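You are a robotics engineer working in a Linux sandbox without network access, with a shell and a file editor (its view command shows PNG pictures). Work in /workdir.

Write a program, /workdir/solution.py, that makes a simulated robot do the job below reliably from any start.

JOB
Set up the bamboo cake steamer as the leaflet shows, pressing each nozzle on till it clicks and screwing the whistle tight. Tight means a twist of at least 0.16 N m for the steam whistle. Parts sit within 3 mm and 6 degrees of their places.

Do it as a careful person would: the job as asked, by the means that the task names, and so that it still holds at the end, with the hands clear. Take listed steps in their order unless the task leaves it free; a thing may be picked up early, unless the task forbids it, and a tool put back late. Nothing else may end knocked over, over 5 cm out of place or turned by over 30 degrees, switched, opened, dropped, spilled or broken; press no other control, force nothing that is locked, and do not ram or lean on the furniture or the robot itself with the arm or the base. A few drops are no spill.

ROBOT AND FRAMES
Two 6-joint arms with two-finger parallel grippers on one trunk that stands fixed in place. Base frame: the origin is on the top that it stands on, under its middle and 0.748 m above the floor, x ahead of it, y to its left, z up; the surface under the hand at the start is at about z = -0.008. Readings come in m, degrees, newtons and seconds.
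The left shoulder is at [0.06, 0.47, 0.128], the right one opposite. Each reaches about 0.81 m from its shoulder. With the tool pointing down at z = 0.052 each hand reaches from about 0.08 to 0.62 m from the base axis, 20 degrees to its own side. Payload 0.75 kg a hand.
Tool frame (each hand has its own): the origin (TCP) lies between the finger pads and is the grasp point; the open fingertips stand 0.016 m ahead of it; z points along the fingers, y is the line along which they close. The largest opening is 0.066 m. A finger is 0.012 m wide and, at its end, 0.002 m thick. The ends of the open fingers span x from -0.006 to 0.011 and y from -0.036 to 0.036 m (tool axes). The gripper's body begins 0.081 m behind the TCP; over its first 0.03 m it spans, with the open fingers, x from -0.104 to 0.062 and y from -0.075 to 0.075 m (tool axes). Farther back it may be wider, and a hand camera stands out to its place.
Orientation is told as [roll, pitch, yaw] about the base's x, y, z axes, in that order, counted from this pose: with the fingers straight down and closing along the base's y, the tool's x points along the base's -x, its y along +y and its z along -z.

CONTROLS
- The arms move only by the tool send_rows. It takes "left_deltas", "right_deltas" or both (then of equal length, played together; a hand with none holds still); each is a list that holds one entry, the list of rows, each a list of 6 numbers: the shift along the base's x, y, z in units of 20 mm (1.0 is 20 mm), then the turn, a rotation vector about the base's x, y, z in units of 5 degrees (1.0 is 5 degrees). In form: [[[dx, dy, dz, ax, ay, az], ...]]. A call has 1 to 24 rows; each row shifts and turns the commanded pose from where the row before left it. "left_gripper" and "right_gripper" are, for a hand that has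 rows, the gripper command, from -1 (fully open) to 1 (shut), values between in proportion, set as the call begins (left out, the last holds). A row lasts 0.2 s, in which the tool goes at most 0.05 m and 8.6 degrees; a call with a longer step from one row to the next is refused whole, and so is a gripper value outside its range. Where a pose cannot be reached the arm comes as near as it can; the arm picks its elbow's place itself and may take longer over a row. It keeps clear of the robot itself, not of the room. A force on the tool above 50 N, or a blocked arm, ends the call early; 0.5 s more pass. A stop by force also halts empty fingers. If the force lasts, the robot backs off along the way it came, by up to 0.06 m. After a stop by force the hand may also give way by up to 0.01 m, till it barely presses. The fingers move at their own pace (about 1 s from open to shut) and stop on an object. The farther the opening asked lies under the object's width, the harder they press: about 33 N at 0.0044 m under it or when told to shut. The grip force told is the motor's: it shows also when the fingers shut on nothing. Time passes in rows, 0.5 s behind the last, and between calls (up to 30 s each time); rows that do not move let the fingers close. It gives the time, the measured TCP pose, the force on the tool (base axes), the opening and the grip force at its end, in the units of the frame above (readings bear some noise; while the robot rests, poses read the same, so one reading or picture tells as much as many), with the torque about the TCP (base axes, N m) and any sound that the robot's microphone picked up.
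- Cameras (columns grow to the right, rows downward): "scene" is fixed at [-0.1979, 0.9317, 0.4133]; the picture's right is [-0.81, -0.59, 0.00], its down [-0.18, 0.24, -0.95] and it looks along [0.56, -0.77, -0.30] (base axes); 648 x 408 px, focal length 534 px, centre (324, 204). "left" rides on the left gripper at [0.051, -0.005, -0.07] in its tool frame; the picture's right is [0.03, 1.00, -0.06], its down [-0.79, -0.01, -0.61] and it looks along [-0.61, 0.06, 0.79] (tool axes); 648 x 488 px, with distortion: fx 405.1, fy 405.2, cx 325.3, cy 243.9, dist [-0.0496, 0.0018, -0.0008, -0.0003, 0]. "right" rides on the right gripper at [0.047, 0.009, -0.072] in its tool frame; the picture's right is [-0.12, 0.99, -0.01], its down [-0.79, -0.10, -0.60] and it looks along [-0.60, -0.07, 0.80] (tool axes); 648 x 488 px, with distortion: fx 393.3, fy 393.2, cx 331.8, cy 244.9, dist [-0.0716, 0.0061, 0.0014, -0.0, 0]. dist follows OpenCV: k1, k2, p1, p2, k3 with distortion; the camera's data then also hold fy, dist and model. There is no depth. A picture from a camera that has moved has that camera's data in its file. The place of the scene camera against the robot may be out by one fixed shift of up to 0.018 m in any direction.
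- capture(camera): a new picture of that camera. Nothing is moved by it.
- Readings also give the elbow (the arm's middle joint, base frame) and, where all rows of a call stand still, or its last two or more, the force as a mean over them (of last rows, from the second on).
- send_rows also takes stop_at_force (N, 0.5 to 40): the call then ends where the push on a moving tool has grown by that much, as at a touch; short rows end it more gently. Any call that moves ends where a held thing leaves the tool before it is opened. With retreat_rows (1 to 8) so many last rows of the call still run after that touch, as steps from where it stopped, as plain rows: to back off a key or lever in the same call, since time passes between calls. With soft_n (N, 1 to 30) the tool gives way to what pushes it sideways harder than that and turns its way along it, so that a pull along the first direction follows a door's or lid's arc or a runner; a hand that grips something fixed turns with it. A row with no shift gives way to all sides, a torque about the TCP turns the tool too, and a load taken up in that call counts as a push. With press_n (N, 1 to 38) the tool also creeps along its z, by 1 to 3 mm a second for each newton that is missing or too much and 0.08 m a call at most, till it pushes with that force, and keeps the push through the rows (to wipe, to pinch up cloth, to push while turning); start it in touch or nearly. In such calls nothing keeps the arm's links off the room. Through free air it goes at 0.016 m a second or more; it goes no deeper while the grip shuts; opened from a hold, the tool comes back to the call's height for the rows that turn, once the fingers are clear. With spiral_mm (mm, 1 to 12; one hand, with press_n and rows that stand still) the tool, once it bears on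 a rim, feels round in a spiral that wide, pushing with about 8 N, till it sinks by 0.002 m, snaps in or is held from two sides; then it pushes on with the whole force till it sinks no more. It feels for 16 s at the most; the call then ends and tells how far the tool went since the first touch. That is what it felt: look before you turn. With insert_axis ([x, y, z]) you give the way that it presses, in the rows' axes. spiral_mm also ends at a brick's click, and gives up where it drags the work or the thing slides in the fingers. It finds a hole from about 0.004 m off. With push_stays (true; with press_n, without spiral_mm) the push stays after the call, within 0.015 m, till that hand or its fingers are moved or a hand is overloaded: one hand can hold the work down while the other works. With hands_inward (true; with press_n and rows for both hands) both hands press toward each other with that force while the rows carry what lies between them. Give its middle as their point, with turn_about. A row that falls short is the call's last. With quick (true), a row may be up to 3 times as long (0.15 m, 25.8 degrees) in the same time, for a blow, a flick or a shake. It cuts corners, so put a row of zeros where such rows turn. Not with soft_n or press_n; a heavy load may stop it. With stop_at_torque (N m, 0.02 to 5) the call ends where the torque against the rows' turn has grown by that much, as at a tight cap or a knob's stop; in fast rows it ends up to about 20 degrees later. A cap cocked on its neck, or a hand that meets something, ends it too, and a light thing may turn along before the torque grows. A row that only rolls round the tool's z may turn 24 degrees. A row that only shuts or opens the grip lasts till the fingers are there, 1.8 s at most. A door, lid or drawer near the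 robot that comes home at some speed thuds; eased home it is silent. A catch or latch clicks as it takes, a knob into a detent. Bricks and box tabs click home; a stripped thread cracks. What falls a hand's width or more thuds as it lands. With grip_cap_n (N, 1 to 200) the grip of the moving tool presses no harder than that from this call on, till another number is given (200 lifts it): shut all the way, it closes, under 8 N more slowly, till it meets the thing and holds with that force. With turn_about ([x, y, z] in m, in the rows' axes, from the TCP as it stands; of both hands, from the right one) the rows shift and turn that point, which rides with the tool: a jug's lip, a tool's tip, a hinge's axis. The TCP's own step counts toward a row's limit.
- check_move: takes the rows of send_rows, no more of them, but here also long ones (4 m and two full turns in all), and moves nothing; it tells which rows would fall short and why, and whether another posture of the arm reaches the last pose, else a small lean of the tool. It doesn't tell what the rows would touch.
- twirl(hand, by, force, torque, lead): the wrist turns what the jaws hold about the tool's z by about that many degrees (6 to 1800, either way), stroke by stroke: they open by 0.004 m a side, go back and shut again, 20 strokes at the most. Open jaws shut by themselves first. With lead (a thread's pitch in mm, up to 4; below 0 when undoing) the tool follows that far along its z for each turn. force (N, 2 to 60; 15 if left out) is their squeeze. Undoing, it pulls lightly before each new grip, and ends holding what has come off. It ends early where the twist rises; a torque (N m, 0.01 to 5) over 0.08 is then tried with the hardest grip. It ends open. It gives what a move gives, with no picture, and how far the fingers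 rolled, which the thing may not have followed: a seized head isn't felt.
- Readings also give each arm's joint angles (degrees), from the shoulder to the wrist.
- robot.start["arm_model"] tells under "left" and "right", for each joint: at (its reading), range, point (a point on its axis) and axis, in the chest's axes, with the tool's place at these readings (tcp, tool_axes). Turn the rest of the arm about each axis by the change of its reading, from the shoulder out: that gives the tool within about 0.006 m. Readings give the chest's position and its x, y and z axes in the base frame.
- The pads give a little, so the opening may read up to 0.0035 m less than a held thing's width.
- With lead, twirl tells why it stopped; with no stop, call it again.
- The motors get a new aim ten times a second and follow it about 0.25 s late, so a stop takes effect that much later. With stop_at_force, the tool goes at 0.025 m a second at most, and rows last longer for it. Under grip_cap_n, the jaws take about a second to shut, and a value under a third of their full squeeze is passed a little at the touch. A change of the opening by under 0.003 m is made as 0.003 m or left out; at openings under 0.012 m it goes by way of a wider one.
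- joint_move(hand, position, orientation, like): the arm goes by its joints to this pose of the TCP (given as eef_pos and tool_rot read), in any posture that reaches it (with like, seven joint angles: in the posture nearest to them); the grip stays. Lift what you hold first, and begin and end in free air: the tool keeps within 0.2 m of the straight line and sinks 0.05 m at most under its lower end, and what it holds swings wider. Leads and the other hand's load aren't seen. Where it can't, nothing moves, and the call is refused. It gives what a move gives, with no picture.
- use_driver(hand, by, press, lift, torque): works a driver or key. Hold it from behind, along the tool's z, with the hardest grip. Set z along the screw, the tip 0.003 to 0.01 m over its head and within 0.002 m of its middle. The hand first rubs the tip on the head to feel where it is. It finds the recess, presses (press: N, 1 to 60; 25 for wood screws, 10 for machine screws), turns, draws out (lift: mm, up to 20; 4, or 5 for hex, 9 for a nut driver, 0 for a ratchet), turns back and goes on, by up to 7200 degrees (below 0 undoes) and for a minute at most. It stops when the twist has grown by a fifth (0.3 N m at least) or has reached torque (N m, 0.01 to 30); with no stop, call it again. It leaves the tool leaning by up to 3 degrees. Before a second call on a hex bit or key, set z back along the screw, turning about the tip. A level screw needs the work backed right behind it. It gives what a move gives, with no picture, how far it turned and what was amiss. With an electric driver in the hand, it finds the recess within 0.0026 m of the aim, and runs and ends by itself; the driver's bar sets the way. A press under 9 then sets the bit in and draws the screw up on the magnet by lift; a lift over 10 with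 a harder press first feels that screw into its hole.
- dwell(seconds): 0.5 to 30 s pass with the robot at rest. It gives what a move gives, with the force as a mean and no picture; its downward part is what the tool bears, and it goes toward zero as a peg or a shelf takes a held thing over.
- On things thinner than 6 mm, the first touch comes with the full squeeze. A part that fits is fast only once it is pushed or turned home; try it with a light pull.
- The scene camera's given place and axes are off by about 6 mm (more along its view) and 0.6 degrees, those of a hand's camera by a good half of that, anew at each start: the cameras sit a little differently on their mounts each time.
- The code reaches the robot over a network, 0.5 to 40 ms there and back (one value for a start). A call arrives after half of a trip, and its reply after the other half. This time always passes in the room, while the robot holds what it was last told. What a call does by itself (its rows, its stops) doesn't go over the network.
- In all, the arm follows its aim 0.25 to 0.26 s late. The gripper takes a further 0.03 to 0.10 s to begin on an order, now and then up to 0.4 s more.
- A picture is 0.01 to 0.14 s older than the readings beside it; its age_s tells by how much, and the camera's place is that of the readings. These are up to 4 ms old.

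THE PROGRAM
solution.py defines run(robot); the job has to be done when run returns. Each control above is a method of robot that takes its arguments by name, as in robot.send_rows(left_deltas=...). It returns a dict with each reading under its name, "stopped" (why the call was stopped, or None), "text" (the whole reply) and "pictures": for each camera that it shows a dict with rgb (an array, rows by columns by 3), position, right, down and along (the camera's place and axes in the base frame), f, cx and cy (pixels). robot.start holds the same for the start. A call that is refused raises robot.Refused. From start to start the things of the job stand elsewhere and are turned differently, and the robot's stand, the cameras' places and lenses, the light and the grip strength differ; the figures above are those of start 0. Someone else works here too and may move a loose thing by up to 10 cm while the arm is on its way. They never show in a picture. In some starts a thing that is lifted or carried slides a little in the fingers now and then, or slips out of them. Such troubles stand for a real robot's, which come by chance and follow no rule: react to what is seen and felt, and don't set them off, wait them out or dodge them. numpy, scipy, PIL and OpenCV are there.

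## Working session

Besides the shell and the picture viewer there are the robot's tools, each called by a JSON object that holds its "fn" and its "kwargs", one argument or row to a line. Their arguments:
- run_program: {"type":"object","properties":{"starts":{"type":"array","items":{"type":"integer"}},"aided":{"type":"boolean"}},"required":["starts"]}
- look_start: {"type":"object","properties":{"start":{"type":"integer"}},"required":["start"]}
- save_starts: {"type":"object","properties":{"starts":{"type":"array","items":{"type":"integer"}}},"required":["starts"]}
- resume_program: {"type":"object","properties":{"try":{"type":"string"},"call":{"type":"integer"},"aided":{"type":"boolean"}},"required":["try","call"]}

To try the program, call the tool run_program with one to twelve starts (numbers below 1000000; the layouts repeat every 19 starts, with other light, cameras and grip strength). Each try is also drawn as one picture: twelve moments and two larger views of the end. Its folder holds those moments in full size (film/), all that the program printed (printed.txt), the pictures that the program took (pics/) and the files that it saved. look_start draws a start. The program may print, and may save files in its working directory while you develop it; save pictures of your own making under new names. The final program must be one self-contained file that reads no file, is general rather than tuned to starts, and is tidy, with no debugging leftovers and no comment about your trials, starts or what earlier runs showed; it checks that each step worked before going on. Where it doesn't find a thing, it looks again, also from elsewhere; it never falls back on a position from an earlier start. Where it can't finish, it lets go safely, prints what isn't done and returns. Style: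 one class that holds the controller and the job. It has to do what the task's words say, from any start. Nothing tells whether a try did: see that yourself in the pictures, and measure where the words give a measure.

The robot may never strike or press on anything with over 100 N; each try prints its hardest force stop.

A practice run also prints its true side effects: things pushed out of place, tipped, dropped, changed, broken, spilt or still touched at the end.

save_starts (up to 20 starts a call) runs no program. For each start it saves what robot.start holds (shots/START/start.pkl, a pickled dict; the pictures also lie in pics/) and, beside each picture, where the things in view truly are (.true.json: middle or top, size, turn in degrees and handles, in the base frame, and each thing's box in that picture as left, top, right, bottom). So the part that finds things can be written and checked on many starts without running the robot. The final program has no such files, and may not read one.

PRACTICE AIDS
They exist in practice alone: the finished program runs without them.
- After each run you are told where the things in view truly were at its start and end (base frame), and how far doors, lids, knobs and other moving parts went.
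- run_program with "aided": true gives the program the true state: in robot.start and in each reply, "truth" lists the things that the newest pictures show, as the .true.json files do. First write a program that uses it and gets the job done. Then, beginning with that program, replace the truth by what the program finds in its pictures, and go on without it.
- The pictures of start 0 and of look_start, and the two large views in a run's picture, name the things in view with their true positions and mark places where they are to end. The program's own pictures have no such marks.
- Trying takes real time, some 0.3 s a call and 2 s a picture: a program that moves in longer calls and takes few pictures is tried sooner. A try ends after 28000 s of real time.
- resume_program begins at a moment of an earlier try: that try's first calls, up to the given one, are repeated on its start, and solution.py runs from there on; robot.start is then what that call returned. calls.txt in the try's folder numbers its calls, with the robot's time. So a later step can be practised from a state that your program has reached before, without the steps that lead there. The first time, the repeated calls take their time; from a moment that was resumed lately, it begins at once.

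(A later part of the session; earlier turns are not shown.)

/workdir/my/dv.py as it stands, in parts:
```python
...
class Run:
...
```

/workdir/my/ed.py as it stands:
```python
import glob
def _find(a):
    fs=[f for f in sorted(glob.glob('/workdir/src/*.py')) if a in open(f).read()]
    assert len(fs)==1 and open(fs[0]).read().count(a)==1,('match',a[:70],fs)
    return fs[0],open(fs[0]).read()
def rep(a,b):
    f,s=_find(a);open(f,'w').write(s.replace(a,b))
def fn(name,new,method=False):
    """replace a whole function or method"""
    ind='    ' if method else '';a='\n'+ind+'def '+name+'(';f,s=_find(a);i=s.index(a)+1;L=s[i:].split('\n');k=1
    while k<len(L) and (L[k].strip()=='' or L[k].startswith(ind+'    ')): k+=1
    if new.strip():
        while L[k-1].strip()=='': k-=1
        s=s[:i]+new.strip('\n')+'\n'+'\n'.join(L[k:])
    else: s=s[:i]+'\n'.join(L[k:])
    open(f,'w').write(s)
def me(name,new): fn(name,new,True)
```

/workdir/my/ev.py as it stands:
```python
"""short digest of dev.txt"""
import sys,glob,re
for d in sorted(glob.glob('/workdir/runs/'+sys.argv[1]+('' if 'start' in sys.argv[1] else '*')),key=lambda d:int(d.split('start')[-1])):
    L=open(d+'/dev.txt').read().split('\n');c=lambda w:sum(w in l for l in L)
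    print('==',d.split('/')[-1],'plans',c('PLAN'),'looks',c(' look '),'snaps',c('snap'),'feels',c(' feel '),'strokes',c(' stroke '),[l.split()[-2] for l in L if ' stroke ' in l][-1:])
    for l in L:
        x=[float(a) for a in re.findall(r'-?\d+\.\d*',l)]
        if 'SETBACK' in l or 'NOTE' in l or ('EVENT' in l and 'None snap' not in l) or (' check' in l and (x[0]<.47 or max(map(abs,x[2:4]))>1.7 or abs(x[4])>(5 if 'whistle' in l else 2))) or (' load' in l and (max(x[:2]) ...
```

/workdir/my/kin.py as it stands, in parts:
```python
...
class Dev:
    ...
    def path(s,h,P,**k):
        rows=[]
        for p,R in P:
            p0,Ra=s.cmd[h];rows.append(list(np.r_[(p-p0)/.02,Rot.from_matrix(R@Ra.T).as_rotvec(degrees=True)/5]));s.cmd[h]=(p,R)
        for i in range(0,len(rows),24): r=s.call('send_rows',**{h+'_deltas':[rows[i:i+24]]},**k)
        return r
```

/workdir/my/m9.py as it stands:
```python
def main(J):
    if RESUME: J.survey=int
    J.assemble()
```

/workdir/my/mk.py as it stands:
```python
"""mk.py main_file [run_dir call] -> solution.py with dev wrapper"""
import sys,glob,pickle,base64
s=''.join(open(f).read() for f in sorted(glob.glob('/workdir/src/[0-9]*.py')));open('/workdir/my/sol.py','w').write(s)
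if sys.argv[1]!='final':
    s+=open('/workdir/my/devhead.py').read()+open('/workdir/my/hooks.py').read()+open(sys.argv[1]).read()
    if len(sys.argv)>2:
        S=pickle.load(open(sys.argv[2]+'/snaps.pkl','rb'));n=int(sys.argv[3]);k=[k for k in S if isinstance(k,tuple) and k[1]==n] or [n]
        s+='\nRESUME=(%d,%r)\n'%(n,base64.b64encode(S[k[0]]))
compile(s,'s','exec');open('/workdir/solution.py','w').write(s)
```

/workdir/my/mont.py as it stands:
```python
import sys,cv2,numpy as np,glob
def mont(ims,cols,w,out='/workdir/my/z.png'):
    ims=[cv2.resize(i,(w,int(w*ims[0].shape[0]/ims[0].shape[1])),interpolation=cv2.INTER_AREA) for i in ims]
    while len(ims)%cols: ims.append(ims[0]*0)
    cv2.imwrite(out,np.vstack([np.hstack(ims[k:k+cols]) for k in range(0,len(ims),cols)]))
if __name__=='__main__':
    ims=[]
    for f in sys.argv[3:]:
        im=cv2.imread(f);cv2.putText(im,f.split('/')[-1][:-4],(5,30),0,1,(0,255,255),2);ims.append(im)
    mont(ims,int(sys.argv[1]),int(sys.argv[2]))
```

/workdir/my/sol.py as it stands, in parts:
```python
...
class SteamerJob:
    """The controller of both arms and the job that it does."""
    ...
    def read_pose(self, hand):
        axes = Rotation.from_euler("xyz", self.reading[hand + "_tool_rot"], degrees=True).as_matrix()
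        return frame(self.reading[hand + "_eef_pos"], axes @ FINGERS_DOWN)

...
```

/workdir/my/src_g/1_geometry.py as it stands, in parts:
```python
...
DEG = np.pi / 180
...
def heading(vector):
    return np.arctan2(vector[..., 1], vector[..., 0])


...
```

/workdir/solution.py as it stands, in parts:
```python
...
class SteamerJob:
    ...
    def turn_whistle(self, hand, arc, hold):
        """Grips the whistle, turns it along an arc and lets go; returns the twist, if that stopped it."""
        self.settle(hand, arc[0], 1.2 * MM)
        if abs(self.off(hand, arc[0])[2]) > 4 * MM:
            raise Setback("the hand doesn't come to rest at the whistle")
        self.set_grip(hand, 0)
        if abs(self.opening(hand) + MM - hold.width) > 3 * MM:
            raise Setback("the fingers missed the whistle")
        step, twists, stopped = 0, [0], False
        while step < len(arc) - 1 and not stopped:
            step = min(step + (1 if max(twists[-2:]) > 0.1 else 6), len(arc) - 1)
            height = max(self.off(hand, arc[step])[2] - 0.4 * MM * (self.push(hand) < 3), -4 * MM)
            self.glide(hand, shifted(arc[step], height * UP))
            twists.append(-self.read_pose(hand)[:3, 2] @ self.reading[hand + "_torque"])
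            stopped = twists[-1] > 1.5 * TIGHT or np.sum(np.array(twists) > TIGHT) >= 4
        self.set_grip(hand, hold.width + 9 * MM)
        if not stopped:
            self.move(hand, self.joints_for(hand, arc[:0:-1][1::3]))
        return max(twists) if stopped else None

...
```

View /workdir/my/z.png

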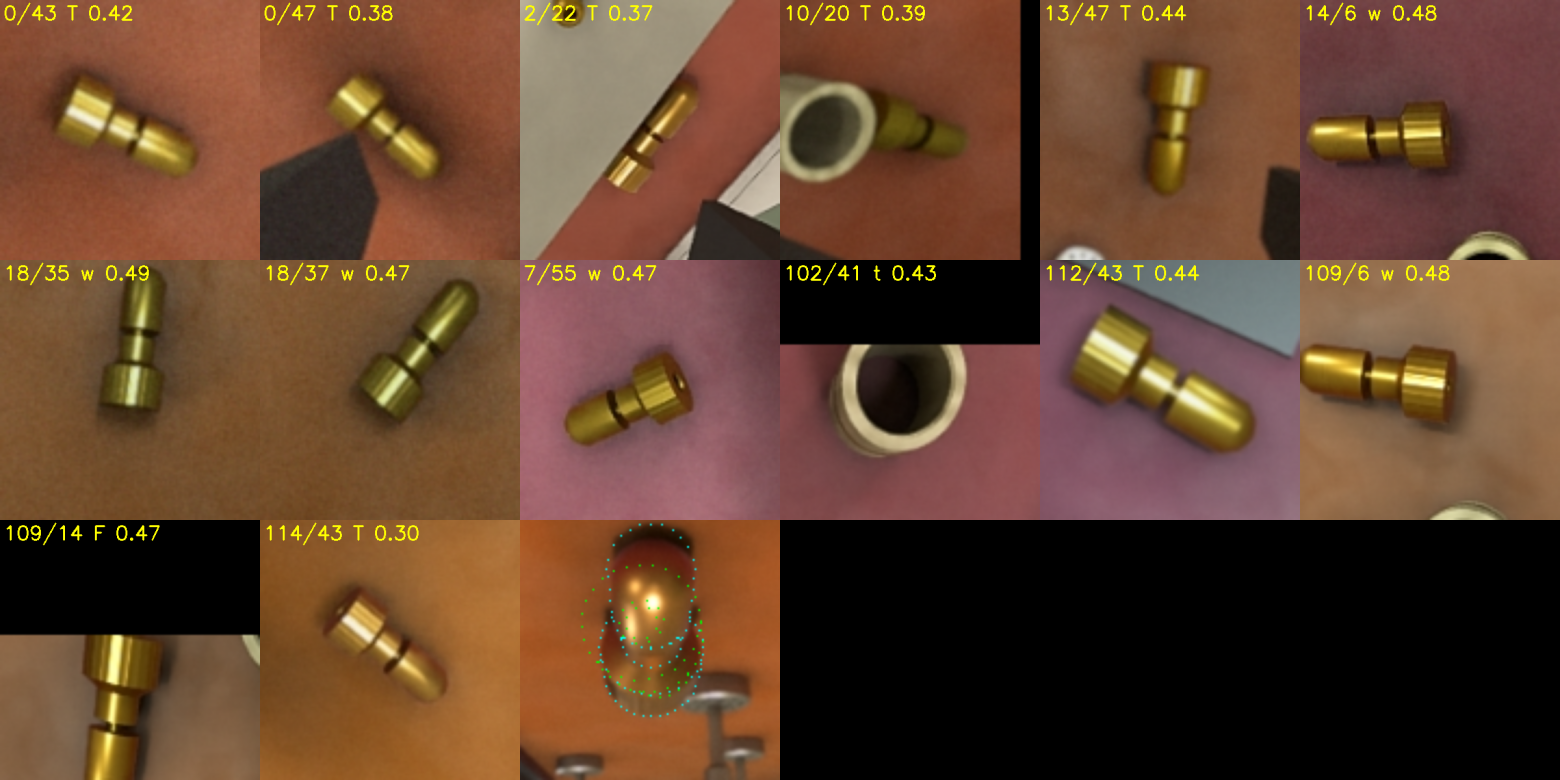

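```bash
cd /workdir; cat > my/t17.py <<'EOF'
from dv import *
for d in sorted(glob.glob('/workdir/runs/03*'))+sorted(glob.glob('/workdir/runs/02[45]*')):
    if not os.path.exists(d+'/log.pkl'): continue
    R=Run(d.split('/')[-1]);J=SteamerJob(Record(start=None));out=[];last=None
    for n,k,r,dd in R.log[1:]:
        if n=='send_rows' and 'turn_whistle' in dd['stack']:
            h='left' if 'left_deltas' in k else 'right';J.reading=r;T=J.read_pose(h);y=heading(T[:3,1])/DEG
            if r[h+'_finger_force']>10 and 'set_grip' not in dd['stack']: out.append('%d:%.2f'%((last-y+180)%360-180,-T[:3,2]@r[h+'_torque']))
            elif r[h+'_finger_force']>10: out.append('|')
            last=y
    print(d[-9:],' '.join(out[-14:]))
EOF
python my/t17.py; sed -n 1,164p src/1_geometry.py | grep -n -A14 "def friction\|STIFFNESS ="
```

```text
_start112 29:-0.01 29:0.04 30:0.02 29:0.00 29:0.04 30:0.03 | 29:0.02 29:-0.01 29:0.05 29:0.28 5:0.23 4:0.30 4:0.41
_start114 
_start115 29:0.06 | 29:-0.01 29:0.01 29:0.04 30:0.03 30:0.02 29:0.01 29:-0.00 29:0.08 | 29:0.03 29:0.23 4:0.43
_start118 14:0.04 | 29:0.02 30:0.04 30:-0.00 29:0.07 15:0.09 | 28:0.33 5:0.27 5:0.21 5:0.16 4:0.27 4:0.41
_start109 30:0.01 30:-0.03 29:0.04 30:0.05 29:0.08 30:0.02 29:0.02 | 29:0.04 29:0.04 30:-0.00 30:0.05 29:0.02 26:1.00
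_start110 29:-0.01 | 29:0.01 30:0.03 29:0.04 30:0.03 30:0.01 29:0.01 29:0.03 30:0.02 | 29:0.04 30:0.04 28:0.54
_start111 29:0.05 30:0.04 29:0.04 29:0.03 29:0.01 30:0.02 | 29:0.02 30:-0.02 29:0.02 29:0.07 30:0.06 29:0.13 3:0.44
_start114 | 29:0.01 29:0.04 30:0.02 30:0.03 25:0.03 | 30:-0.02 30:0.04 29:-0.04 29:0.00 24:0.13 | 27:0.70
_start115 29:0.02 30:-0.02 | 29:0.03 29:0.07 30:0.05 30:0.03 30:0.06 29:-0.02 30:0.07 30:0.00 | 29:0.06 28:0.42
4_start15 30:0.01 | 29:0.00 29:0.06 29:0.02 29:0.01 30:0.03 30:0.05 29:0.16 5:0.08 4:0.15 4:0.19 4:0.25 3:0.40
4_start16 30:0.03 30:0.01 29:0.03 30:0.02 30:-0.01 | 29:0.08 30:0.05 30:-0.02 29:0.03 30:0.02 29:0.16 4:0.33 3:0.58
4_start17 30:0.03 | 29:0.05 29:0.03 30:0.05 29:0.01 30:0.01 29:0.05 30:0.06 29:0.03 | 29:0.03 29:0.03 28:0.40
4_start18 30:0.02 | 29:0.08 29:0.02 30:0.01 30:0.01 30:0.03 29:0.02 30:0.05 29:0.08 | 29:0.11 4:0.30 4:0.36
24_start5 30:0.04 29:0.06 30:-0.01 29:0.07 30:0.08 29:0.10 | 27:0.32 5:0.27 5:0.28 5:0.16 5:0.07 4:0.23 4:0.36
24_start7 30:0.00 30:-0.00 29:0.03 30:0.08 30:0.06 | 29:0.03 29:0.01 30:0.00 29:0.02 30:0.04 29:0.06 29:0.14 3:0.41
_start101 | 29:0.09 30:0.03 29:0.01 29:0.03 30:0.00 29:0.03 29:0.03 30:0.04 | 29:0.03 30:0.04 29:0.18 3:0.61
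_start102 29:0.08 29:0.03 30:0.03 | 29:0.03 29:-0.00 30:0.05 30:0.01 29:0.04 30:0.09 29:0.17 4:0.21 4:0.19 3:0.54
_start103 30:0.03 29:0.09 29:0.05 | 30:0.03 29:0.01 29:0.03 30:0.06 30:0.08 29:0.08 29:0.05 29:0.24 | 27:0.60
_start104 | 29:0.02 29:0.06 29:0.04 30:0.06 30:0.02 30:0.01 29:0.01 30:0.01 | 29:0.02 29:0.01 29:0.08 28:0.42
35:STIFFNESS = np.array([180, 330, 400, 90, 100, 15])           # N m for each radian
36-FINGERS_DOWN = np.diag([-1.0, 1.0, -1.0])
37-FINGERTIP = 0.016
38-FULL_OPENING = 0.066
39-PAD = np.array([3, 0, 11]) * MM         # where parts are gripped, in the tool frame
40-# Balls (x, y, z, radius; mm, tool frame) that wrap one finger, counted from its pad, and the hand's body.
41-FINGER_BALLS = np.array([[0, 0.7, 14, 2], [7, 0.7, 14, 2], [3.4, 2.5, 8, 4], [3.5, 4.5, -1, 6.5],
42-                         [3.5, 7, -13, 10], [4, 10, -28, 13], [4.5, 14, -46, 18], [4.5, 18, -68, 24]]) * MM
43-BODY_BALLS = np.array([[0, -56, -95, 24], [0, 56, -95, 24], [0, -25, -100, 30], [0, 25, -100, 30],
44-                       [50, 0, -76, 19], [42, 0, -105, 24], [-45, 0, -120, 30], [-82, -14, -120, 27],
45-                       [-82, 14, -120, 27], [0, 0, -145, 45], [0, 0, -200, 45]]) * MM
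46-MAST = np.array([[0, 0, 0], [0, 0, 0.08], [-0.165, 0, 0.56], [-0.165, 0, 1.0]])
47-
48-# ------------------------------------------------------------------------------------- geometry
49-# Most of these functions take whole arrays of angles, points or poses as well as single ones.
--
158:def friction(hand, joints):
159-    """By how much each joint's command must lead it: against gravity, and to either side of that."""
160-    reach = norm(forward(hand, joints)[:2, 3] - SHOULDER[hand][:2])
161-    return (np.array([0, 0.15 - 3 * reach, -0.27, 0, -0.08, 0]) * DEG,
162-            np.array([0.11, 0.3 + 1.5 * reach, 0.32, 0.08, 0.2, 0.14]) * DEG)
163-
164-
```

```bash
cd /workdir/my; python - <<'EOF'
from ed import *
rep('(1 if max(twists[-2:]) > 0.1 else 6)','(1 if max(twists[-2:]) > 0.1 else 2)')
EOF
cd ..; python my/mk.py my/m9.py; grep -n "else 2), len(arc)" solution.py; grep -n "glints" solution.py
```

```text
1685:            step = min(step + (1 if max(twists[-2:]) > 0.1 else 2), len(arc) - 1)
438:    glints = cv2.morphologyEx(brass, cv2.MORPH_CLOSE, np.ones((15, 15))) * ramp(view.rgb[..., 1], 120, 170)
441:        "brass": np.maximum(brass, glints * (1 - table)),
```

{"fn": "run_program", "kwargs": {
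  "starts": [113,116,117,119,120,121],
  "aided": true
}}

```text
start 113: the program ran to its end; ended at 866 s after 638 calls; force stops 0; side effects: none; picture: runs/032_start113/film.png
truly, at the start (base frame, m): cake boiler middle [0.382, -0.032, 0.041], turned -93.0 degrees; bamboo tube middle [0.453, 0.451, 0.03], turned -65.0 degrees; tube strainer middle [0.215, -0.445, 0.017], turned 122.0 degrees; tube lid middle [0.335, -0.27, 0.009], turned 177.0 degrees; bamboo tube middle [0.282, 0.16, 0.03], turned 29.0 degrees; tube strainer middle [0.126, 0.222, 0.017], turned 96.0 degrees; tube lid middle [0.22, 0.037, 0.009], turned 86.0 degrees; bamboo tube middle [0.483, -0.165, 0.03], turned 65.0 degrees; tube strainer middle [0.212, -0.2, 0.017], turned -54.0 degrees; tube lid middle [0.273, 0.331, 0.009], turned -129.0 degrees; bamboo tube middle [0.427, -0.353, 0.03], turned -6.0 degrees; tube strainer middle [0.208, -0.257, 0.017], turned 84.0 degrees; tube lid middle [0.518, -0.293, 0.009], turned -145.0 degrees; steam nozzle middle [0.231, 0.117, 0.007], turned 148.0 degrees; steam nozzle middle [0.288, -0.396, 0.007], turned -79.0 degrees; steam nozzle middle [0.437, 0.187, 0.007], turned 66.0 degrees
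truly, at the end (base frame, m): cake boiler middle [0.382, -0.032, 0.041], turned -93.0 degrees; bamboo tube middle [0.389, 0.094, 0.118], turned -110.0 degrees; tube lid middle [0.382, -0.04, 0.16], turned -146.0 degrees; bamboo tube middle [0.386, 0.026, 0.118], turned 32.0 degrees; tube lid middle [0.386, 0.025, 0.16], turned 107.0 degrees; bamboo tube middle [0.382, -0.04, 0.118], turned 85.0 degrees; tube lid middle [0.39, 0.093, 0.16], turned -142.0 degrees; bamboo tube middle [0.379, -0.108, 0.118], turned 24.0 degrees; tube lid middle [0.378, -0.109, 0.16], turned -113.0 degrees; steam nozzle middle [0.382, -0.041, 0.082], turned 126.0 degrees; steam nozzle middle [0.378, -0.108, 0.082], turned -50.0 degrees; steam nozzle middle [0.386, 0.027, 0.082], turned 83.0 degrees; steam nozzle middle [0.39, 0.095, 0.082], turned -151.0 degrees; steam whistle middle [0.374, -0.171, 0.107], turned -3.0 degrees
the whistle is tightened to 0.54 N m
trying again: the lid isn't where it was
trying again: the lid isn't where it was
the steamer is set up
calls 638 MB 241 cpu 95

start 116: the program ran to its end; ended at 895 s after 648 calls; force stops 0; side effects: none; picture: runs/032_start116/film.png
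truly, at the start (base frame, m): cake boiler middle [0.368, 0.02, 0.042], turned -82.0 degrees; bamboo tube middle [0.126, 0.207, 0.031], turned 12.0 degrees; tube strainer middle [0.368, 0.229, 0.019], turned 42.0 degrees; tube lid middle [0.534, -0.464, 0.011], turned -128.0 degrees; bamboo tube middle [0.565, 0.347, 0.031], turned -120.0 degrees; tube strainer middle [0.374, 0.537, 0.019], turned -152.0 degrees; tube lid middle [0.143, -0.112, 0.011], turned 14.0 degrees; bamboo tube middle [0.467, -0.244, 0.031], turned 84.0 degrees; tube strainer middle [0.236, 0.335, 0.019], turned 58.0 degrees; tube lid middle [0.241, 0.012, 0.011], turned 175.0 degrees; bamboo tube middle [0.486, -0.075, 0.031], turned -85.0 degrees; tube strainer middle [0.386, -0.385, 0.019], turned -82.0 degrees; tube lid middle [0.468, -0.32, 0.011], turned -120.0 degrees; steam nozzle middle [0.538, -0.37, 0.008], turned -89.0 degrees; steam nozzle middle [0.268, -0.358, 0.008], turned 77.0 degrees; steam nozzle middle [0.228, 0.228, 0.008], turned 177.0 degrees
truly, at the end (base frame, m): cake boiler middle [0.368, 0.019, 0.042], turned -82.0 degrees; bamboo tube middle [0.36, 0.077, 0.118], turned 36.0 degrees; tube lid middle [0.381, -0.055, 0.16], turned -80.0 degrees; bamboo tube middle [0.351, 0.143, 0.118], turned 43.0 degrees; tube lid middle [0.36, 0.077, 0.16], turned 39.0 degrees; bamboo tube middle [0.38, -0.055, 0.118], turned 107.0 degrees; tube lid middle [0.35, 0.143, 0.16], turned 165.0 degrees; bamboo tube middle [0.37, 0.011, 0.118], turned -62.0 degrees; tube lid middle [0.37, 0.012, 0.16], turned -81.0 degrees; steam nozzle middle [0.379, -0.056, 0.083], turned -45.0 degrees; steam nozzle middle [0.37, 0.011, 0.083], turned 107.0 degrees; steam nozzle middle [0.35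, 0.143, 0.083], turned -174.0 degrees; steam nozzle middle [0.36, 0.077, 0.083], turned -132.0 degrees; steam whistle middle [0.388, -0.117, 0.108], turned 85.0 degrees
the whistle is tightened to 0.81 N m
the steamer is set up
calls 648 MB 229 cpu 104

start 117: the program ran to its end; ended at 972 s after 699 calls; force stops 0; side effects: none; picture: runs/032_start117/film.png
truly, at the start (base frame, m): cake boiler middle [0.321, -0.04, 0.041], turned -103.0 degrees; bamboo tube middle [0.355, 0.391, 0.03], turned 86.0 degrees; tube strainer middle [0.078, -0.144, 0.016], turned -151.0 degrees; tube lid middle [0.356, 0.181, 0.008], turned -24.0 degrees; bamboo tube middle [0.18, 0.003, 0.03], turned -133.0 degrees; tube strainer middle [0.112, 0.308, 0.016], turned -50.0 degrees; tube lid middle [0.18, -0.218, 0.008], turned -91.0 degrees; bamboo tube middle [0.439, -0.347, 0.03], turned 34.0 degrees; tube strainer middle [0.075, 0.114, 0.016], turned 49.0 degrees; tube lid middle [0.383, -0.249, 0.008], turned -170.0 degrees; bamboo tube middle [0.235, -0.265, 0.03], turned 35.0 degrees; tube strainer middle [0.427, -0.065, 0.016], turned 122.0 degrees; tube lid middle [0.219, 0.346, 0.008], turned 170.0 degrees; steam nozzle middle [0.328, -0.382, 0.005], turned -37.0 degrees; steam nozzle middle [0.19, -0.449, 0.005], turned 94.0 degrees; steam nozzle middle [0.194, -0.121, 0.005], turned -88.0 degrees
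truly, at the end (base frame, m): cake boiler middle [0.321, -0.04, 0.041], turned -103.0 degrees; bamboo tube middle [0.352, 0.09, 0.122], turned 53.0 degrees; tube lid middle [0.336, 0.021, 0.166], turned 0.0 degrees; bamboo tube middle [0.336, 0.021, 0.122], turned -115.0 degrees; tube lid middle [0.319, -0.047, 0.166], turned -99.0 degrees; bamboo tube middle [0.303, -0.118, 0.123], turned 14.0 degrees; tube lid middle [0.304, -0.117, 0.167], turned 147.0 degrees; bamboo tube middle [0.319, -0.048, 0.122], turned 77.0 degrees; tube lid middle [0.351, 0.089, 0.166], turned 151.0 degrees; steam nozzle middle [0.319, -0.049, 0.085], turned 6.0 degrees; steam nozzle middle [0.303, -0.119, 0.085], turned -141.0 degrees; steam nozzle middle [0.335, 0.021, 0.085], turned -30.0 degrees; steam nozzle middle [0.351, 0.09, 0.085], turned -101.0 degrees; steam whistle middle [0.289, -0.183, 0.111], turned -115.0 degrees
the whistle is tightened to 0.38 N m
trying again: the nozzle isn't where it was
the steamer is set up
calls 699 MB 229 cpu 104

start 119: the program ran to its end; ended at 1539 s after 1031 calls; force stops 0; side effects: none; picture: runs/032_start119/film.png
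truly, at the start (base frame, m): cake boiler middle [0.316, 0.061, 0.045], turned -93.0 degrees; bamboo tube middle [0.389, 0.303, 0.034], turned 35.0 degrees; tube strainer middle [0.402, -0.006, 0.022], turned 103.0 degrees; tube lid middle [0.198, 0.062, 0.014], turned 176.0 degrees; bamboo tube middle [0.388, -0.277, 0.034], turned 126.0 degrees; tube strainer middle [0.42, 0.063, 0.022], turned 128.0 degrees; tube lid middle [0.248, -0.344, 0.014], turned 41.0 degrees; bamboo tube middle [0.315, -0.291, 0.034], turned 86.0 degrees; tube strainer middle [0.183, 0.366, 0.022], turned 151.0 degrees; tube lid middle [0.418, -0.21, 0.014], turned 16.0 degrees; bamboo tube middle [0.265, 0.54, 0.034], turned -137.0 degrees; tube strainer middle [0.421, 0.181, 0.022], turned 47.0 degrees; steam nozzle middle [0.21, 0.218, 0.012], turned 95.0 degrees; steam nozzle middle [0.227, -0.195, 0.012], turned -70.0 degrees; steam nozzle middle [0.535, -0.15, 0.012], turned -25.0 degrees; steam nozzle middle [0.271, -0.436, 0.012], turned -109.0 degrees
truly, at the end (base frame, m): cake boiler middle [0.315, 0.057, 0.045], turned -93.0 degrees; bamboo tube middle [0.318, 0.115, 0.119], turned 8.0 degrees; tube lid middle [0.318, 0.114, 0.16], turned -78.0 degrees; bamboo tube middle [0.314, 0.048, 0.124], turned 159.0 degrees; tube lid middle [0.311, -0.018, 0.16], turned 67.0 degrees; bamboo tube middle [0.311, -0.018, 0.119], turned 111.0 degrees; tube lid middle [0.314, 0.047, 0.164], turned 77.0 degrees; bamboo tube middle [0.321, 0.179, 0.119], turned 159.0 degrees; tube lid middle [0.321, 0.18, 0.16], turned -69.0 degrees; steam nozzle middle [0.321, 0.18, 0.085], turned 92.0 degrees; steam nozzle middle [0.314, 0.048, 0.089], turned -91.0 degrees; steam nozzle middle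 [0.317, 0.114, 0.085], turned 41.0 degrees; steam nozzle middle [0.311, -0.017, 0.085], turned -57.0 degrees; steam whistle middle [0.308, -0.078, 0.109], turned -135.0 degrees
the whistle is tightened to 0.53 N m
trying again: the tube isn't where it was
trying again: the tube isn't where it was
trying again: the lid doesn't go home
trying again: the lid doesn't sit right
trying again: the lid doesn't sit right
trying again: the lid doesn't sit right
trying again: the lid doesn't sit right
trying again: the lid doesn't sit right
trying again: the lid doesn't sit right
the steamer is set up
calls 1031 MB 294 cpu 190

start 120: the program ran to its end; ended at 1029 s after 721 calls; force stops 0; side effects: none; picture: runs/032_start120/film.png
truly, at the start (base frame, m): cake boiler middle [0.361, 0.022, 0.036], turned -104.0 degrees; bamboo tube middle [0.485, 0.395, 0.025], turned -147.0 degrees; tube strainer middle [0.209, 0.243, 0.013], turned 141.0 degrees; tube lid middle [0.491, -0.293, 0.005], turned 174.0 degrees; bamboo tube middle [0.395, 0.297, 0.025], turned 12.0 degrees; tube strainer middle [0.604, 0.258, 0.013], turned -104.0 degrees; tube lid middle [0.457, -0.15, 0.005], turned 16.0 degrees; bamboo tube middle [0.64, 0.329, 0.025], turned 74.0 degrees; tube strainer middle [0.267, 0.119, 0.013], turned -39.0 degrees; tube lid middle [0.17, -0.348, 0.005], turned 171.0 degrees; bamboo tube middle [0.4, -0.383, 0.025], turned 9.0 degrees; tube strainer middle [0.152, -0.09, 0.013], turned 79.0 degrees; tube lid middle [0.179, -0.249, 0.005], turned 35.0 degrees; steam nozzle middle [0.165, 0.086, 0.002], turned -129.0 degrees; steam nozzle middle [0.503, 0.285, 0.002], turned -143.0 degrees; steam nozzle middle [0.243, -0.033, 0.002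], turned -90.0 degrees
truly, at the end (base frame, m): cake boiler middle [0.361, 0.022, 0.036], turned -104.0 degrees; bamboo tube middle [0.392, 0.141, 0.112], turned -177.0 degrees; tube lid middle [0.359, 0.013, 0.153], turned -155.0 degrees; bamboo tube middle [0.359, 0.013, 0.112], turned -43.0 degrees; tube lid middle [0.393, 0.141, 0.153], turned 87.0 degrees; bamboo tube middle [0.376, 0.077, 0.112], turned 33.0 degrees; tube lid middle [0.341, -0.052, 0.153], turned 56.0 degrees; bamboo tube middle [0.342, -0.052, 0.112], turned 49.0 degrees; tube lid middle [0.376, 0.077, 0.153], turned 71.0 degrees; steam nozzle middle [0.375, 0.077, 0.077], turned -109.0 degrees; steam nozzle middle [0.392, 0.142, 0.077], turned -161.0 degrees; steam nozzle middle [0.359, 0.013, 0.077], turned -144.0 degrees; steam nozzle middle [0.342, -0.051, 0.077], turned 172.0 degrees; steam whistle middle [0.327, -0.111, 0.101], turned 39.0 degrees
the whistle is tightened to 0.62 N m
trying again: the tube isn't where it was
the steamer is set up
calls 721 MB 240 cpu 122

start 121: the program ran to its end; ended at 915 s after 638 calls; force stops 0; side effects: none; picture: runs/032_start121/film.png
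truly, at the start (base frame, m): cake boiler middle [0.316, 0.076, 0.035], turned -90.0 degrees; bamboo tube middle [0.295, -0.448, 0.024], turned 22.0 degrees; tube strainer middle [0.323, 0.377, 0.012], turned 176.0 degrees; tube lid middle [0.155, -0.022, 0.005], turned 5.0 degrees; bamboo tube middle [0.443, 0.489, 0.024], turned 88.0 degrees; tube strainer middle [0.442, 0.296, 0.012], turned -10.0 degrees; tube lid middle [0.232, 0.348, 0.005], turned 100.0 degrees; bamboo tube middle [0.339, -0.182, 0.024], turned -18.0 degrees; tube strainer middle [0.487, 0.358, 0.012], turned 66.0 degrees; tube lid middle [0.391, -0.373, 0.005], turned 123.0 degrees; bamboo tube middle [0.606, 0.343, 0.024], turned -20.0 degrees; tube strainer middle [0.188, 0.276, 0.012], turned 4.0 degrees; tube lid middle [0.418, 0.041, 0.005], turned -106.0 degrees; steam nozzle middle [0.233, -0.263, 0.003], turned 70.0 degrees; steam nozzle middle [0.479, -0.304, 0.003], turned -130.0 degrees; steam nozzle middle [0.097, -0.089, 0.003], turned 140.0 degrees
truly, at the end (base frame, m): cake boiler middle [0.316, 0.076, 0.035], turned -90.0 degrees; bamboo tube middle [0.316, 0.005, 0.106], turned 80.0 degrees; tube lid middle [0.316, 0.067, 0.145], turned 24.0 degrees; bamboo tube middle [0.316, 0.193, 0.106], turned 34.0 degrees; tube lid middle [0.316, 0.193, 0.145], turned 85.0 degrees; bamboo tube middle [0.317, 0.067, 0.106], turned 0.0 degrees; tube lid middle [0.316, 0.005, 0.145], turned 172.0 degrees; bamboo tube middle [0.316, 0.13, 0.106], turned -60.0 degrees; tube lid middle [0.315, 0.131, 0.145], turned 172.0 degrees; steam nozzle middle [0.316, 0.13, 0.073], turned 68.0 degrees; steam nozzle middle [0.316, 0.067, 0.073], turned -74.0 degrees; steam nozzle middle [0.316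, 0.193, 0.073], turned 175.0 degrees; steam nozzle middle [0.316, 0.004, 0.073], turned -157.0 degrees; steam whistle middle [0.316, -0.054, 0.096], turned 68.0 degrees
the whistle is tightened to 0.36 N m
the steamer is set up
calls 638 MB 229 cpu 120
```

```bash
cd /workdir; python my/ev.py 032 | cut -c1-150; grep -n -A70 "PLAN nozzle" runs/032_start119/dev.txt | cut -d: -f2- | cut -c1-110 | head -75
```

```text
== 032_start113 plans 20 looks 62 snaps 4 feels 0 strokes 6 ['240']
[94] check whistle ok m0.67 q0.72 [-0.4 -0.8 5.1 -0.1 0.1 -0. ]
[563] SETBACK the lid isn't where it was
[565] SETBACK the lid isn't where it was
== 032_start116 plans 19 looks 63 snaps 4 feels 2 strokes 5 ['240']
== 032_start117 plans 20 looks 66 snaps 4 feels 3 strokes 6 ['240']
[118] check whistle ok m0.69 q0.69 [-0.4 -0.7 5.1 0. -0. 0. ]
[310] load m0.76 0.76 [ -1.4 -0. -1.9 -0.1 -18.9 -0.1] w 30.8/32.1 tilt 20
[399] SETBACK the nozzle isn't where it was
== 032_start119 plans 29 looks 120 snaps 4 feels 35 strokes 5 ['240']
[311] load m0.73 0.72 [-2.4 0. -2.2 -0. -8.7 0. ] w 28.3/29.5 tilt 9
[316] EVENT None pop
[323] check nozzle NOTE m0.14 q0.12 [-0.3 -0.5 -0.8 0. 1.5 0. ]
[417] SETBACK the tube isn't where it was
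[419] SETBACK the tube isn't where it was
[445] check tube ok m0.43 q0.37 [ 0.4 0.5 0.4 -1.2 1. 0. ]
[640] SETBACK the lid doesn't go home
[700] check lid NOTE m0.73 q0.74 [ 0.5 0.2 4.8 1.5 1.1 -0. ]
[702] check lid NOTE m0.85 q0.81 [ 0. -0.5 4.7 1.8 1.2 -0. ]
[704] check lid NOTE m0.87 q0.84 [ 0.4 -1.4 5.3 1.7 1.2 -0. ]
[706] check lid NOTE m0.46 q0.37 [-3.9 0.2 -3.6 -1.6 7.1 0.2]
[706] SETBACK the lid doesn't sit right
[756] check lid NOTE m0.77 q0.73 [-1. 1.5 4.8 -0.3 -0.1 0. ]
[758] check lid NOTE m0.88 q0.86 [-1.2 0.4 4.3 0.2 0. -0. ]
[760] check lid NOTE m0.73 q0.72 [-1.2 0.4 4.5 0.1 -0. 0. ]
[762] check lid NOTE m0.74 q0.70 [-1. 0.6 5.1 0.4 -0.1 -0. ]
[762] SETBACK the lid doesn't sit right
[809] check lid NOTE m0.75 q0.75 [ 0.3 -2.4 4.3 -0.5 0.2 0. ]
[811] check lid NOTE m0.77 q0.75 [-0. -1.8 4.7 0.3 0.8 0. ]
[813] check lid NOTE m0.84 q0.82 [ 0.2 -1.8 3.9 0.2 0.7 0. ]
[815] check lid NOTE m0.84 q0.83 [ 0.3 -1.7 4.1 0.1 0.6 0. ]
[815] SETBACK the lid doesn't sit right
[844] check lid NOTE m0.75 q0.75 [ 0.4 -1.3 4.2 -0.3 0.6 0. ]
[846] check lid NOTE m0.73 q0.73 [-0.1 -0.7 4.4 0.1 1.1 0. ]
[848] check lid NOTE m0.80 q0.80 [-0. -0.6 4.7 0.2 1. 0. ]
[850] check lid NOTE m0.74 q0.70 [ 0.3 -0.4 5.2 0.3 1. 0. ]
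[850] SETBACK the lid doesn't sit right
[900] check lid NOTE m0.77 q0.74 [-0.2 1.5 4.3 -0.3 -0.2 0. ]
[902] check lid NOTE m0.71 q0.70 [-0.6 0.4 3.9 0.1 -0. 0. ]
[904] check lid NOTE m0.85 q0.83 [-0.3 1. 4.6 0.2 -0.1 -0. ]
[906] check lid NOTE m0.84 q0.84 [-0.3 0.9 4.5 0. -0.3 -0. ]
[906] SETBACK the lid doesn't sit right
[940] check lid NOTE m0.74 q0.71 [ 1.9 -1.5 4.3 0.8 0.7 -0. ]
[942] check lid NOTE m0.75 q0.72 [ 1.8 -1.2 4.1 1.1 1.3 -0. ]
[944] check lid NOTE m0.76 q0.74 [ 2.2 -0.5 4.5 1.2 1.3 -0. ]
[946] check lid NOTE m0.87 q0.86 [ 2.2 -0.8 3.6 1.1 1.1 -0. ]
[946] SETBACK the lid doesn't sit right
[973] check lid NOTE m0.78 q0.76 [ 0.1 -0.7 4. 0.9 0. -0. ]
[975] check lid NOTE m0.85 q0.81 [-0.6 -0.2 3.8 1.5 0.5 -0. ]
[977] check lid NOTE m0.85 q0.82 [-0.1 -0.5 4. 1.4 0.5 -0. ]
[979] check lid ok m0.84 q0.84 [-0.4 -0.5 3.1 1.2 0.5 -0. ]
[1024] check lid NOTE m0.82 q0.84 [ 0. -0.9 4.4 1.4 0.4 0. ]
[1026] check lid NOTE m0.86 q0.84 [-0.6 -0.7 3.9 1.7 0.5 -0. ]
[1028] check lid ok m0.85 q0.82 [-0.6 -0.3 3.4 1.7 0.6 -0. ]
== 032_start120 plans 22 looks 72 snaps 4 feels 1 strokes 6 ['240']
[72] load m0.27 0.65 [-0. -0.1 -3.1 -0. 4.1 -0. ] w 26.4/27.5 tilt 1
[481] SETBACK the tube isn't where it was
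== 032_start121 plans 20 looks 66 snaps 4 feels 0 strokes 5 ['240']
[277] load m0.69 0.69 [ -0.8 0. -0.9 -0.1 -10. -0. ] w 27.1/28.3 tilt 25
[254] PLAN nozzle [ 269 -439    0] 0 st 3 r tilt 0
29-[256]   look r - noz lid [0, 0, 0, 0, 0]
30-[265]  load m0.73 0.73 [-0.3  0.1 -0.2 -0.  -0.1 -0. ] w 28.8/29.5 tilt 0
31-[265]   look r [-0.  -0.3 -0. ] lid [0, -1, 0, 0, 0]
32-[272]  lower 1.6 F [-2.2, -2.5, 1.7]
33-[278]  EVENT None snap
34-[283]   look r [-0.1  0.   0. ] lid [0, 0, 0, 0, 0]
35-[283]  check nozzle ok m0.71 q0.70 [-0.3 -0.5  1.  -0.1 -0.1  0. ]
[283] PLAN nozzle [ 228 -198    0] 0 st 2 r tilt 10
37-[285]   look r [-0.1 -0.2  0. ] noz [0, 0, 0, 0, 0]
38-[293]  load m0.75 0.75 [-0.   0.1 -0.  -0.   0.   0. ] w 28.6/29.5 tilt 9
39-[293]   look r [-0. -0.  0.]  [0, -1, 0, 0, 0]
40-[297]  lower 1.5 F [-3.0, -4.3, -3.4]
41-[311]  load m0.73 0.72 [-2.4  0.  -2.2 -0.  -8.7  0. ] w 28.3/29.5 tilt 9
42-[311]   look r [-0.6  0.8 -0.1]  [0, -1, 0, 0, 0]
43-[314]  EVENT None snap
44-[316]  EVENT None pop
45-[323]   look r [-0.3 -3.   0.1] lid str str [0, 0, 0, 0, 0]
46-[323]  check nozzle NOTE m0.14 q0.12 [-0.3 -0.5 -0.8  0.   1.5  0. ]
[323] PLAN nozzle [ 538 -158    0] 0 st 1 r tilt 5 via [180  -9] 0
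48-[325]   look r - noz [0, 0, 0, 0, 0]
49-[334]  load m0.81 0.81 [-0.1  0.1 -0.1 -0.  -0.  -0. ] w 28.6/29.5 tilt 5
50-[334]   look r - lid [0, -1, 0, 0, 0]
51-[338]  lower 0.6 F [-0.9, 0.0, 0.9]
52-[341]   look r [-0.  -0.2 -0.1] noz lid [0, 0, 0, 0, 0]
[341] PLAN nozzle [180  -8   0] 0 st 1 l tilt 0
54-[344]   look l - noz lid [0, 0, 0, 0, 0]
55-[352]  load m0.79 0.78 [-0.1  0.1 -0.  -0.  -0.2 -0. ] w 28.6/29.5 tilt 0
56-[352]   look l [-0.  -0.2 -0.1]  [0, -1, 0, 0, 0]
57-[357]  lower 2.4 F [0.3, -2.7, 9.9]
58-[362]  EVENT None snap
59-[367]   look l [-0.3 -0.5  0. ] str [0, 0, 0, 0, 0]
60-[367]  check nozzle ok m0.74 q0.75 [-0.3  0.1  1.1 -0.2 -0.1  0. ]
[367] PLAN nozzle [218 214   0] 0 st 0 l tilt 0
62-[369]   look l [-0. -0. -0.] noz [0, 0, 0, 0, 0]
63-[377]  load m0.78 0.78 [ 0.   0.1 -0.  -0.  -0.2 -0. ] w 28.3/29.5 tilt 0
64-[377]   look l [-0.1  0.1 -0.1] str [0, -1, 0, 0, 0]
65-[382]  lower 3.7 F [0.5, 0.8, 6.6]
66-[383]  feel 1
67-[387]  lower -0.1 F [-3.0, 3.5, 6.8]
68-[391]  EVENT None snap
69-[396]   look l [-0.1 -0.2  0.1] str [0, 0, 0, 0, 0]
70-[396]  check nozzle ok m0.71 q0.72 [-0.2  0.1  1.2 -0.2 -0.2 -0. ]
71-[396] PLAN tube [ 315 -295    2] 0 st 3 r tilt 0
72-[399]   look r - tub tub lid [0, 0, 0, 0, 0]
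73-[407]  load m0.70 0.70 [-0.1  0.1 -0.1 -0.   0.1  0. ] w 38.1/40.1 tilt 0
74-[407]   look r [-0.2 -0.1 -0.1] lid str [0, 0, -1, 0, 0]
75-[412]  lower 0.9 F [-1.1, 1.2, 1.2]
76-[415]   look r [-0.1  0.  -0. ] lid str str [0, 0, 0, 0, 0]
77-[415]  check tube ok m0.77 q0.77 [-0.6 -1.   1.2 -0.  -0.2  0. ]
78-[415] PLAN tube [ 388 -282    1] 0 st 2 r tilt 15
79-[417]   look r - tub [0, 0, 0, 0, 0]
80-[417] SETBACK the tube isn't where it was
81-[417] PLAN tube [ 370 -239   -1] 0 st 2 r tilt 15
82-[419]   look r - lid tub [0, 0, 1, 0, 0]
83-[419] SETBACK the tube isn't where it was
84-[419] PLAN tube [ 353 -199    0] 0 st 2 r tilt 15
85-[421]   look r [ 0.1 -0.  -0. ] tub lid [0, 0, 0, 0, 0]
86-[429]  load m0.79 0.79 [ 0.2  0.1  0.  -0.   0.1  0. ] w 38.4/40.1 tilt 14
87-[429]   look r [-0.  -0.3 -0. ] str [0, 0, -1, 0, 0]
88-[436]  lower 13.6 F [-2.0, -0.7, 2.0]
89-[437]  feel 1
90-[439]  lower 6.0 F [-1.4, -3.0, 3.2]
91-[440]  feel 1.4
92-[442]  lower 5.9 F [0.4, 0.3, 0.9]
93-[445]   look r [0.  0.1 0. ] lid str str [0, 0, 0, 0, 0]
94-[445]  check tube ok m0.43 q0.37 [ 0.4  0.5  0.4 -1.2  1.   0. ]
95-[445] PLAN tube [278 535   0] 0 st 0 l tilt 0
96-[448]   look l - tub lid [0, 0, 0, 0, 0]
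97-[456]  load m0.75 0.75 [ 0.   0.1 -0.  -0.  -0.1 -0. ] w 38.6/40.1 tilt 0
98-[456]   look l [-0.   0.   0.1] lid [0, 0, -1, 0, 0]
99-[464]  lower -0.4 F [0.2, 0.1, 10.2]
100-[467]   look l [ 0.1  0.  -0.2] tub lid str str str [0, 0, 0, 0, 0]
101-[467]  check tube ok m0.76 q0.75 [ 0.5  0.   0.9 -0.1 -0.1 -0. ]
102-[467] PLAN tube [398 296  -2] 0 st 1 l tilt 0
```

```bash
cd /workdir; python my/dv.py t 032_start119 293 323; python my/dv.py o 032_start119 3 530 293 311 323
```

```text
293 capture
294 fit/insert r [320.5  47.1 110.2] y62 F [5 8 2] T 0.02 w28.6 32  
295 insert/settle r [321.3  46.3 107.3] y62 F [4 9 0] T -0.01 w28.6 33  
296 insert/lower r [321.7  46.9 100. ] y62 F [2 6 9] T 0.02 w28.6 33  
297 lower/bear r [321.6  46.5 100.9] y61 F [-3 -4 -3] T 0.02 w28.6 32  
298 press/bear r [321.3  47.   99. ] y61 F [ 2  9 10] T 0.05 w28.6 32  
299 press/bear r [321.   46.7  98.1] y61 F [ 2  8 19] T 0.01 w28.6 32  
300 press/bear r [320.   44.9  96.3] y62 F [-1  1 17] T 0.01 w28.3 33  
301 press/bear r [319.9  44.8  95.7] y62 F [ 2 10 25] T 0.04 w28.3 33  
302 press/bear r [319.5  44.5  93. ] y62 F [ 3 10 36] T 0.12 w28.3 32  
303 press/bear r [319.5  44.6  92.9] y62 F [ 0  8 36] T 0.06 w28.3 32  
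304 press/bear r [319.5  44.7  92.5] y62 F [ 0  9 46] T 0.06 w28.3 33  
305 press/bear r [319.5  44.6  92.5] y62 F [-3  2 40] T 0.06 w28.3 32  
306 press/bear r [319.5  44.7  92.4] y62 F [-4 -2 43] T 0.03 w28.3 33  
307 press/relax r [319.8  44.3  93.2] y62 F [-1  0  3] T 0.02 w28.3 32  
308 supply/fit r [318.9  42.1  94. ] y62 F [  0   0 -18] T -0.04 w28.3 33  
309 bring/travel r [320.4  42.  140.8] y62 F [ 0 -2  0] T 0.01 w28.3 33  
310 fit/bring r [321.4  44.1 114.1] y61 F [0 1 1] T 0.03 w28.3 33  
311 capture
312 fit/insert r [320.   42.3 106.9] y61 F [-4 -7 -3] T -0.02 w28.3 32  
313 insert/settle r [316.6  37.7  98.9] y61 F [ 3  5 21] T 0.01 w28.3 33  
314 insert/settle r [319.7  42.1  91.4] y61 F [ -6 -17  16] T 0.01 w28.3 32  {'heard': 'snap'}
315 insert/settle r [319.7  42.2  91.3] y61 F [-12 -27   9] T -0.02 w28.0 32  
316 insert/settle r [319.7  50.1 115.3] y62 F [ 0  0 -1] T 0.01 w28.0 32  {'heard': 'pop'}
317 press/bear r [318.9  50.4 109. ] y62 F [ 2  1 -1] T 0.02 w28.0 33  
318 press/bear r [318.7  48.2 105.1] y62 F [-4 -7 -2] T -0.03 w28.0 33  
319 press/bear r [318.6  48.3 102.8] y62 F [-3 -7  7] T 0.0 w28.0 33  
320 press/relax r [318.3  47.9 102.8] y62 F [ 4  9 11] T 0.0 w28.0 33  
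321 withdraw/set_grip r [316.9  48.  102.8] y62 F [ 3  6 11] T 0.01 w39.2 0  
322 fit/withdraw r [309.2  27.4 172.4] y62 F [-1 -2 -1] T -0.03 w40.0 0  
323 capture
```

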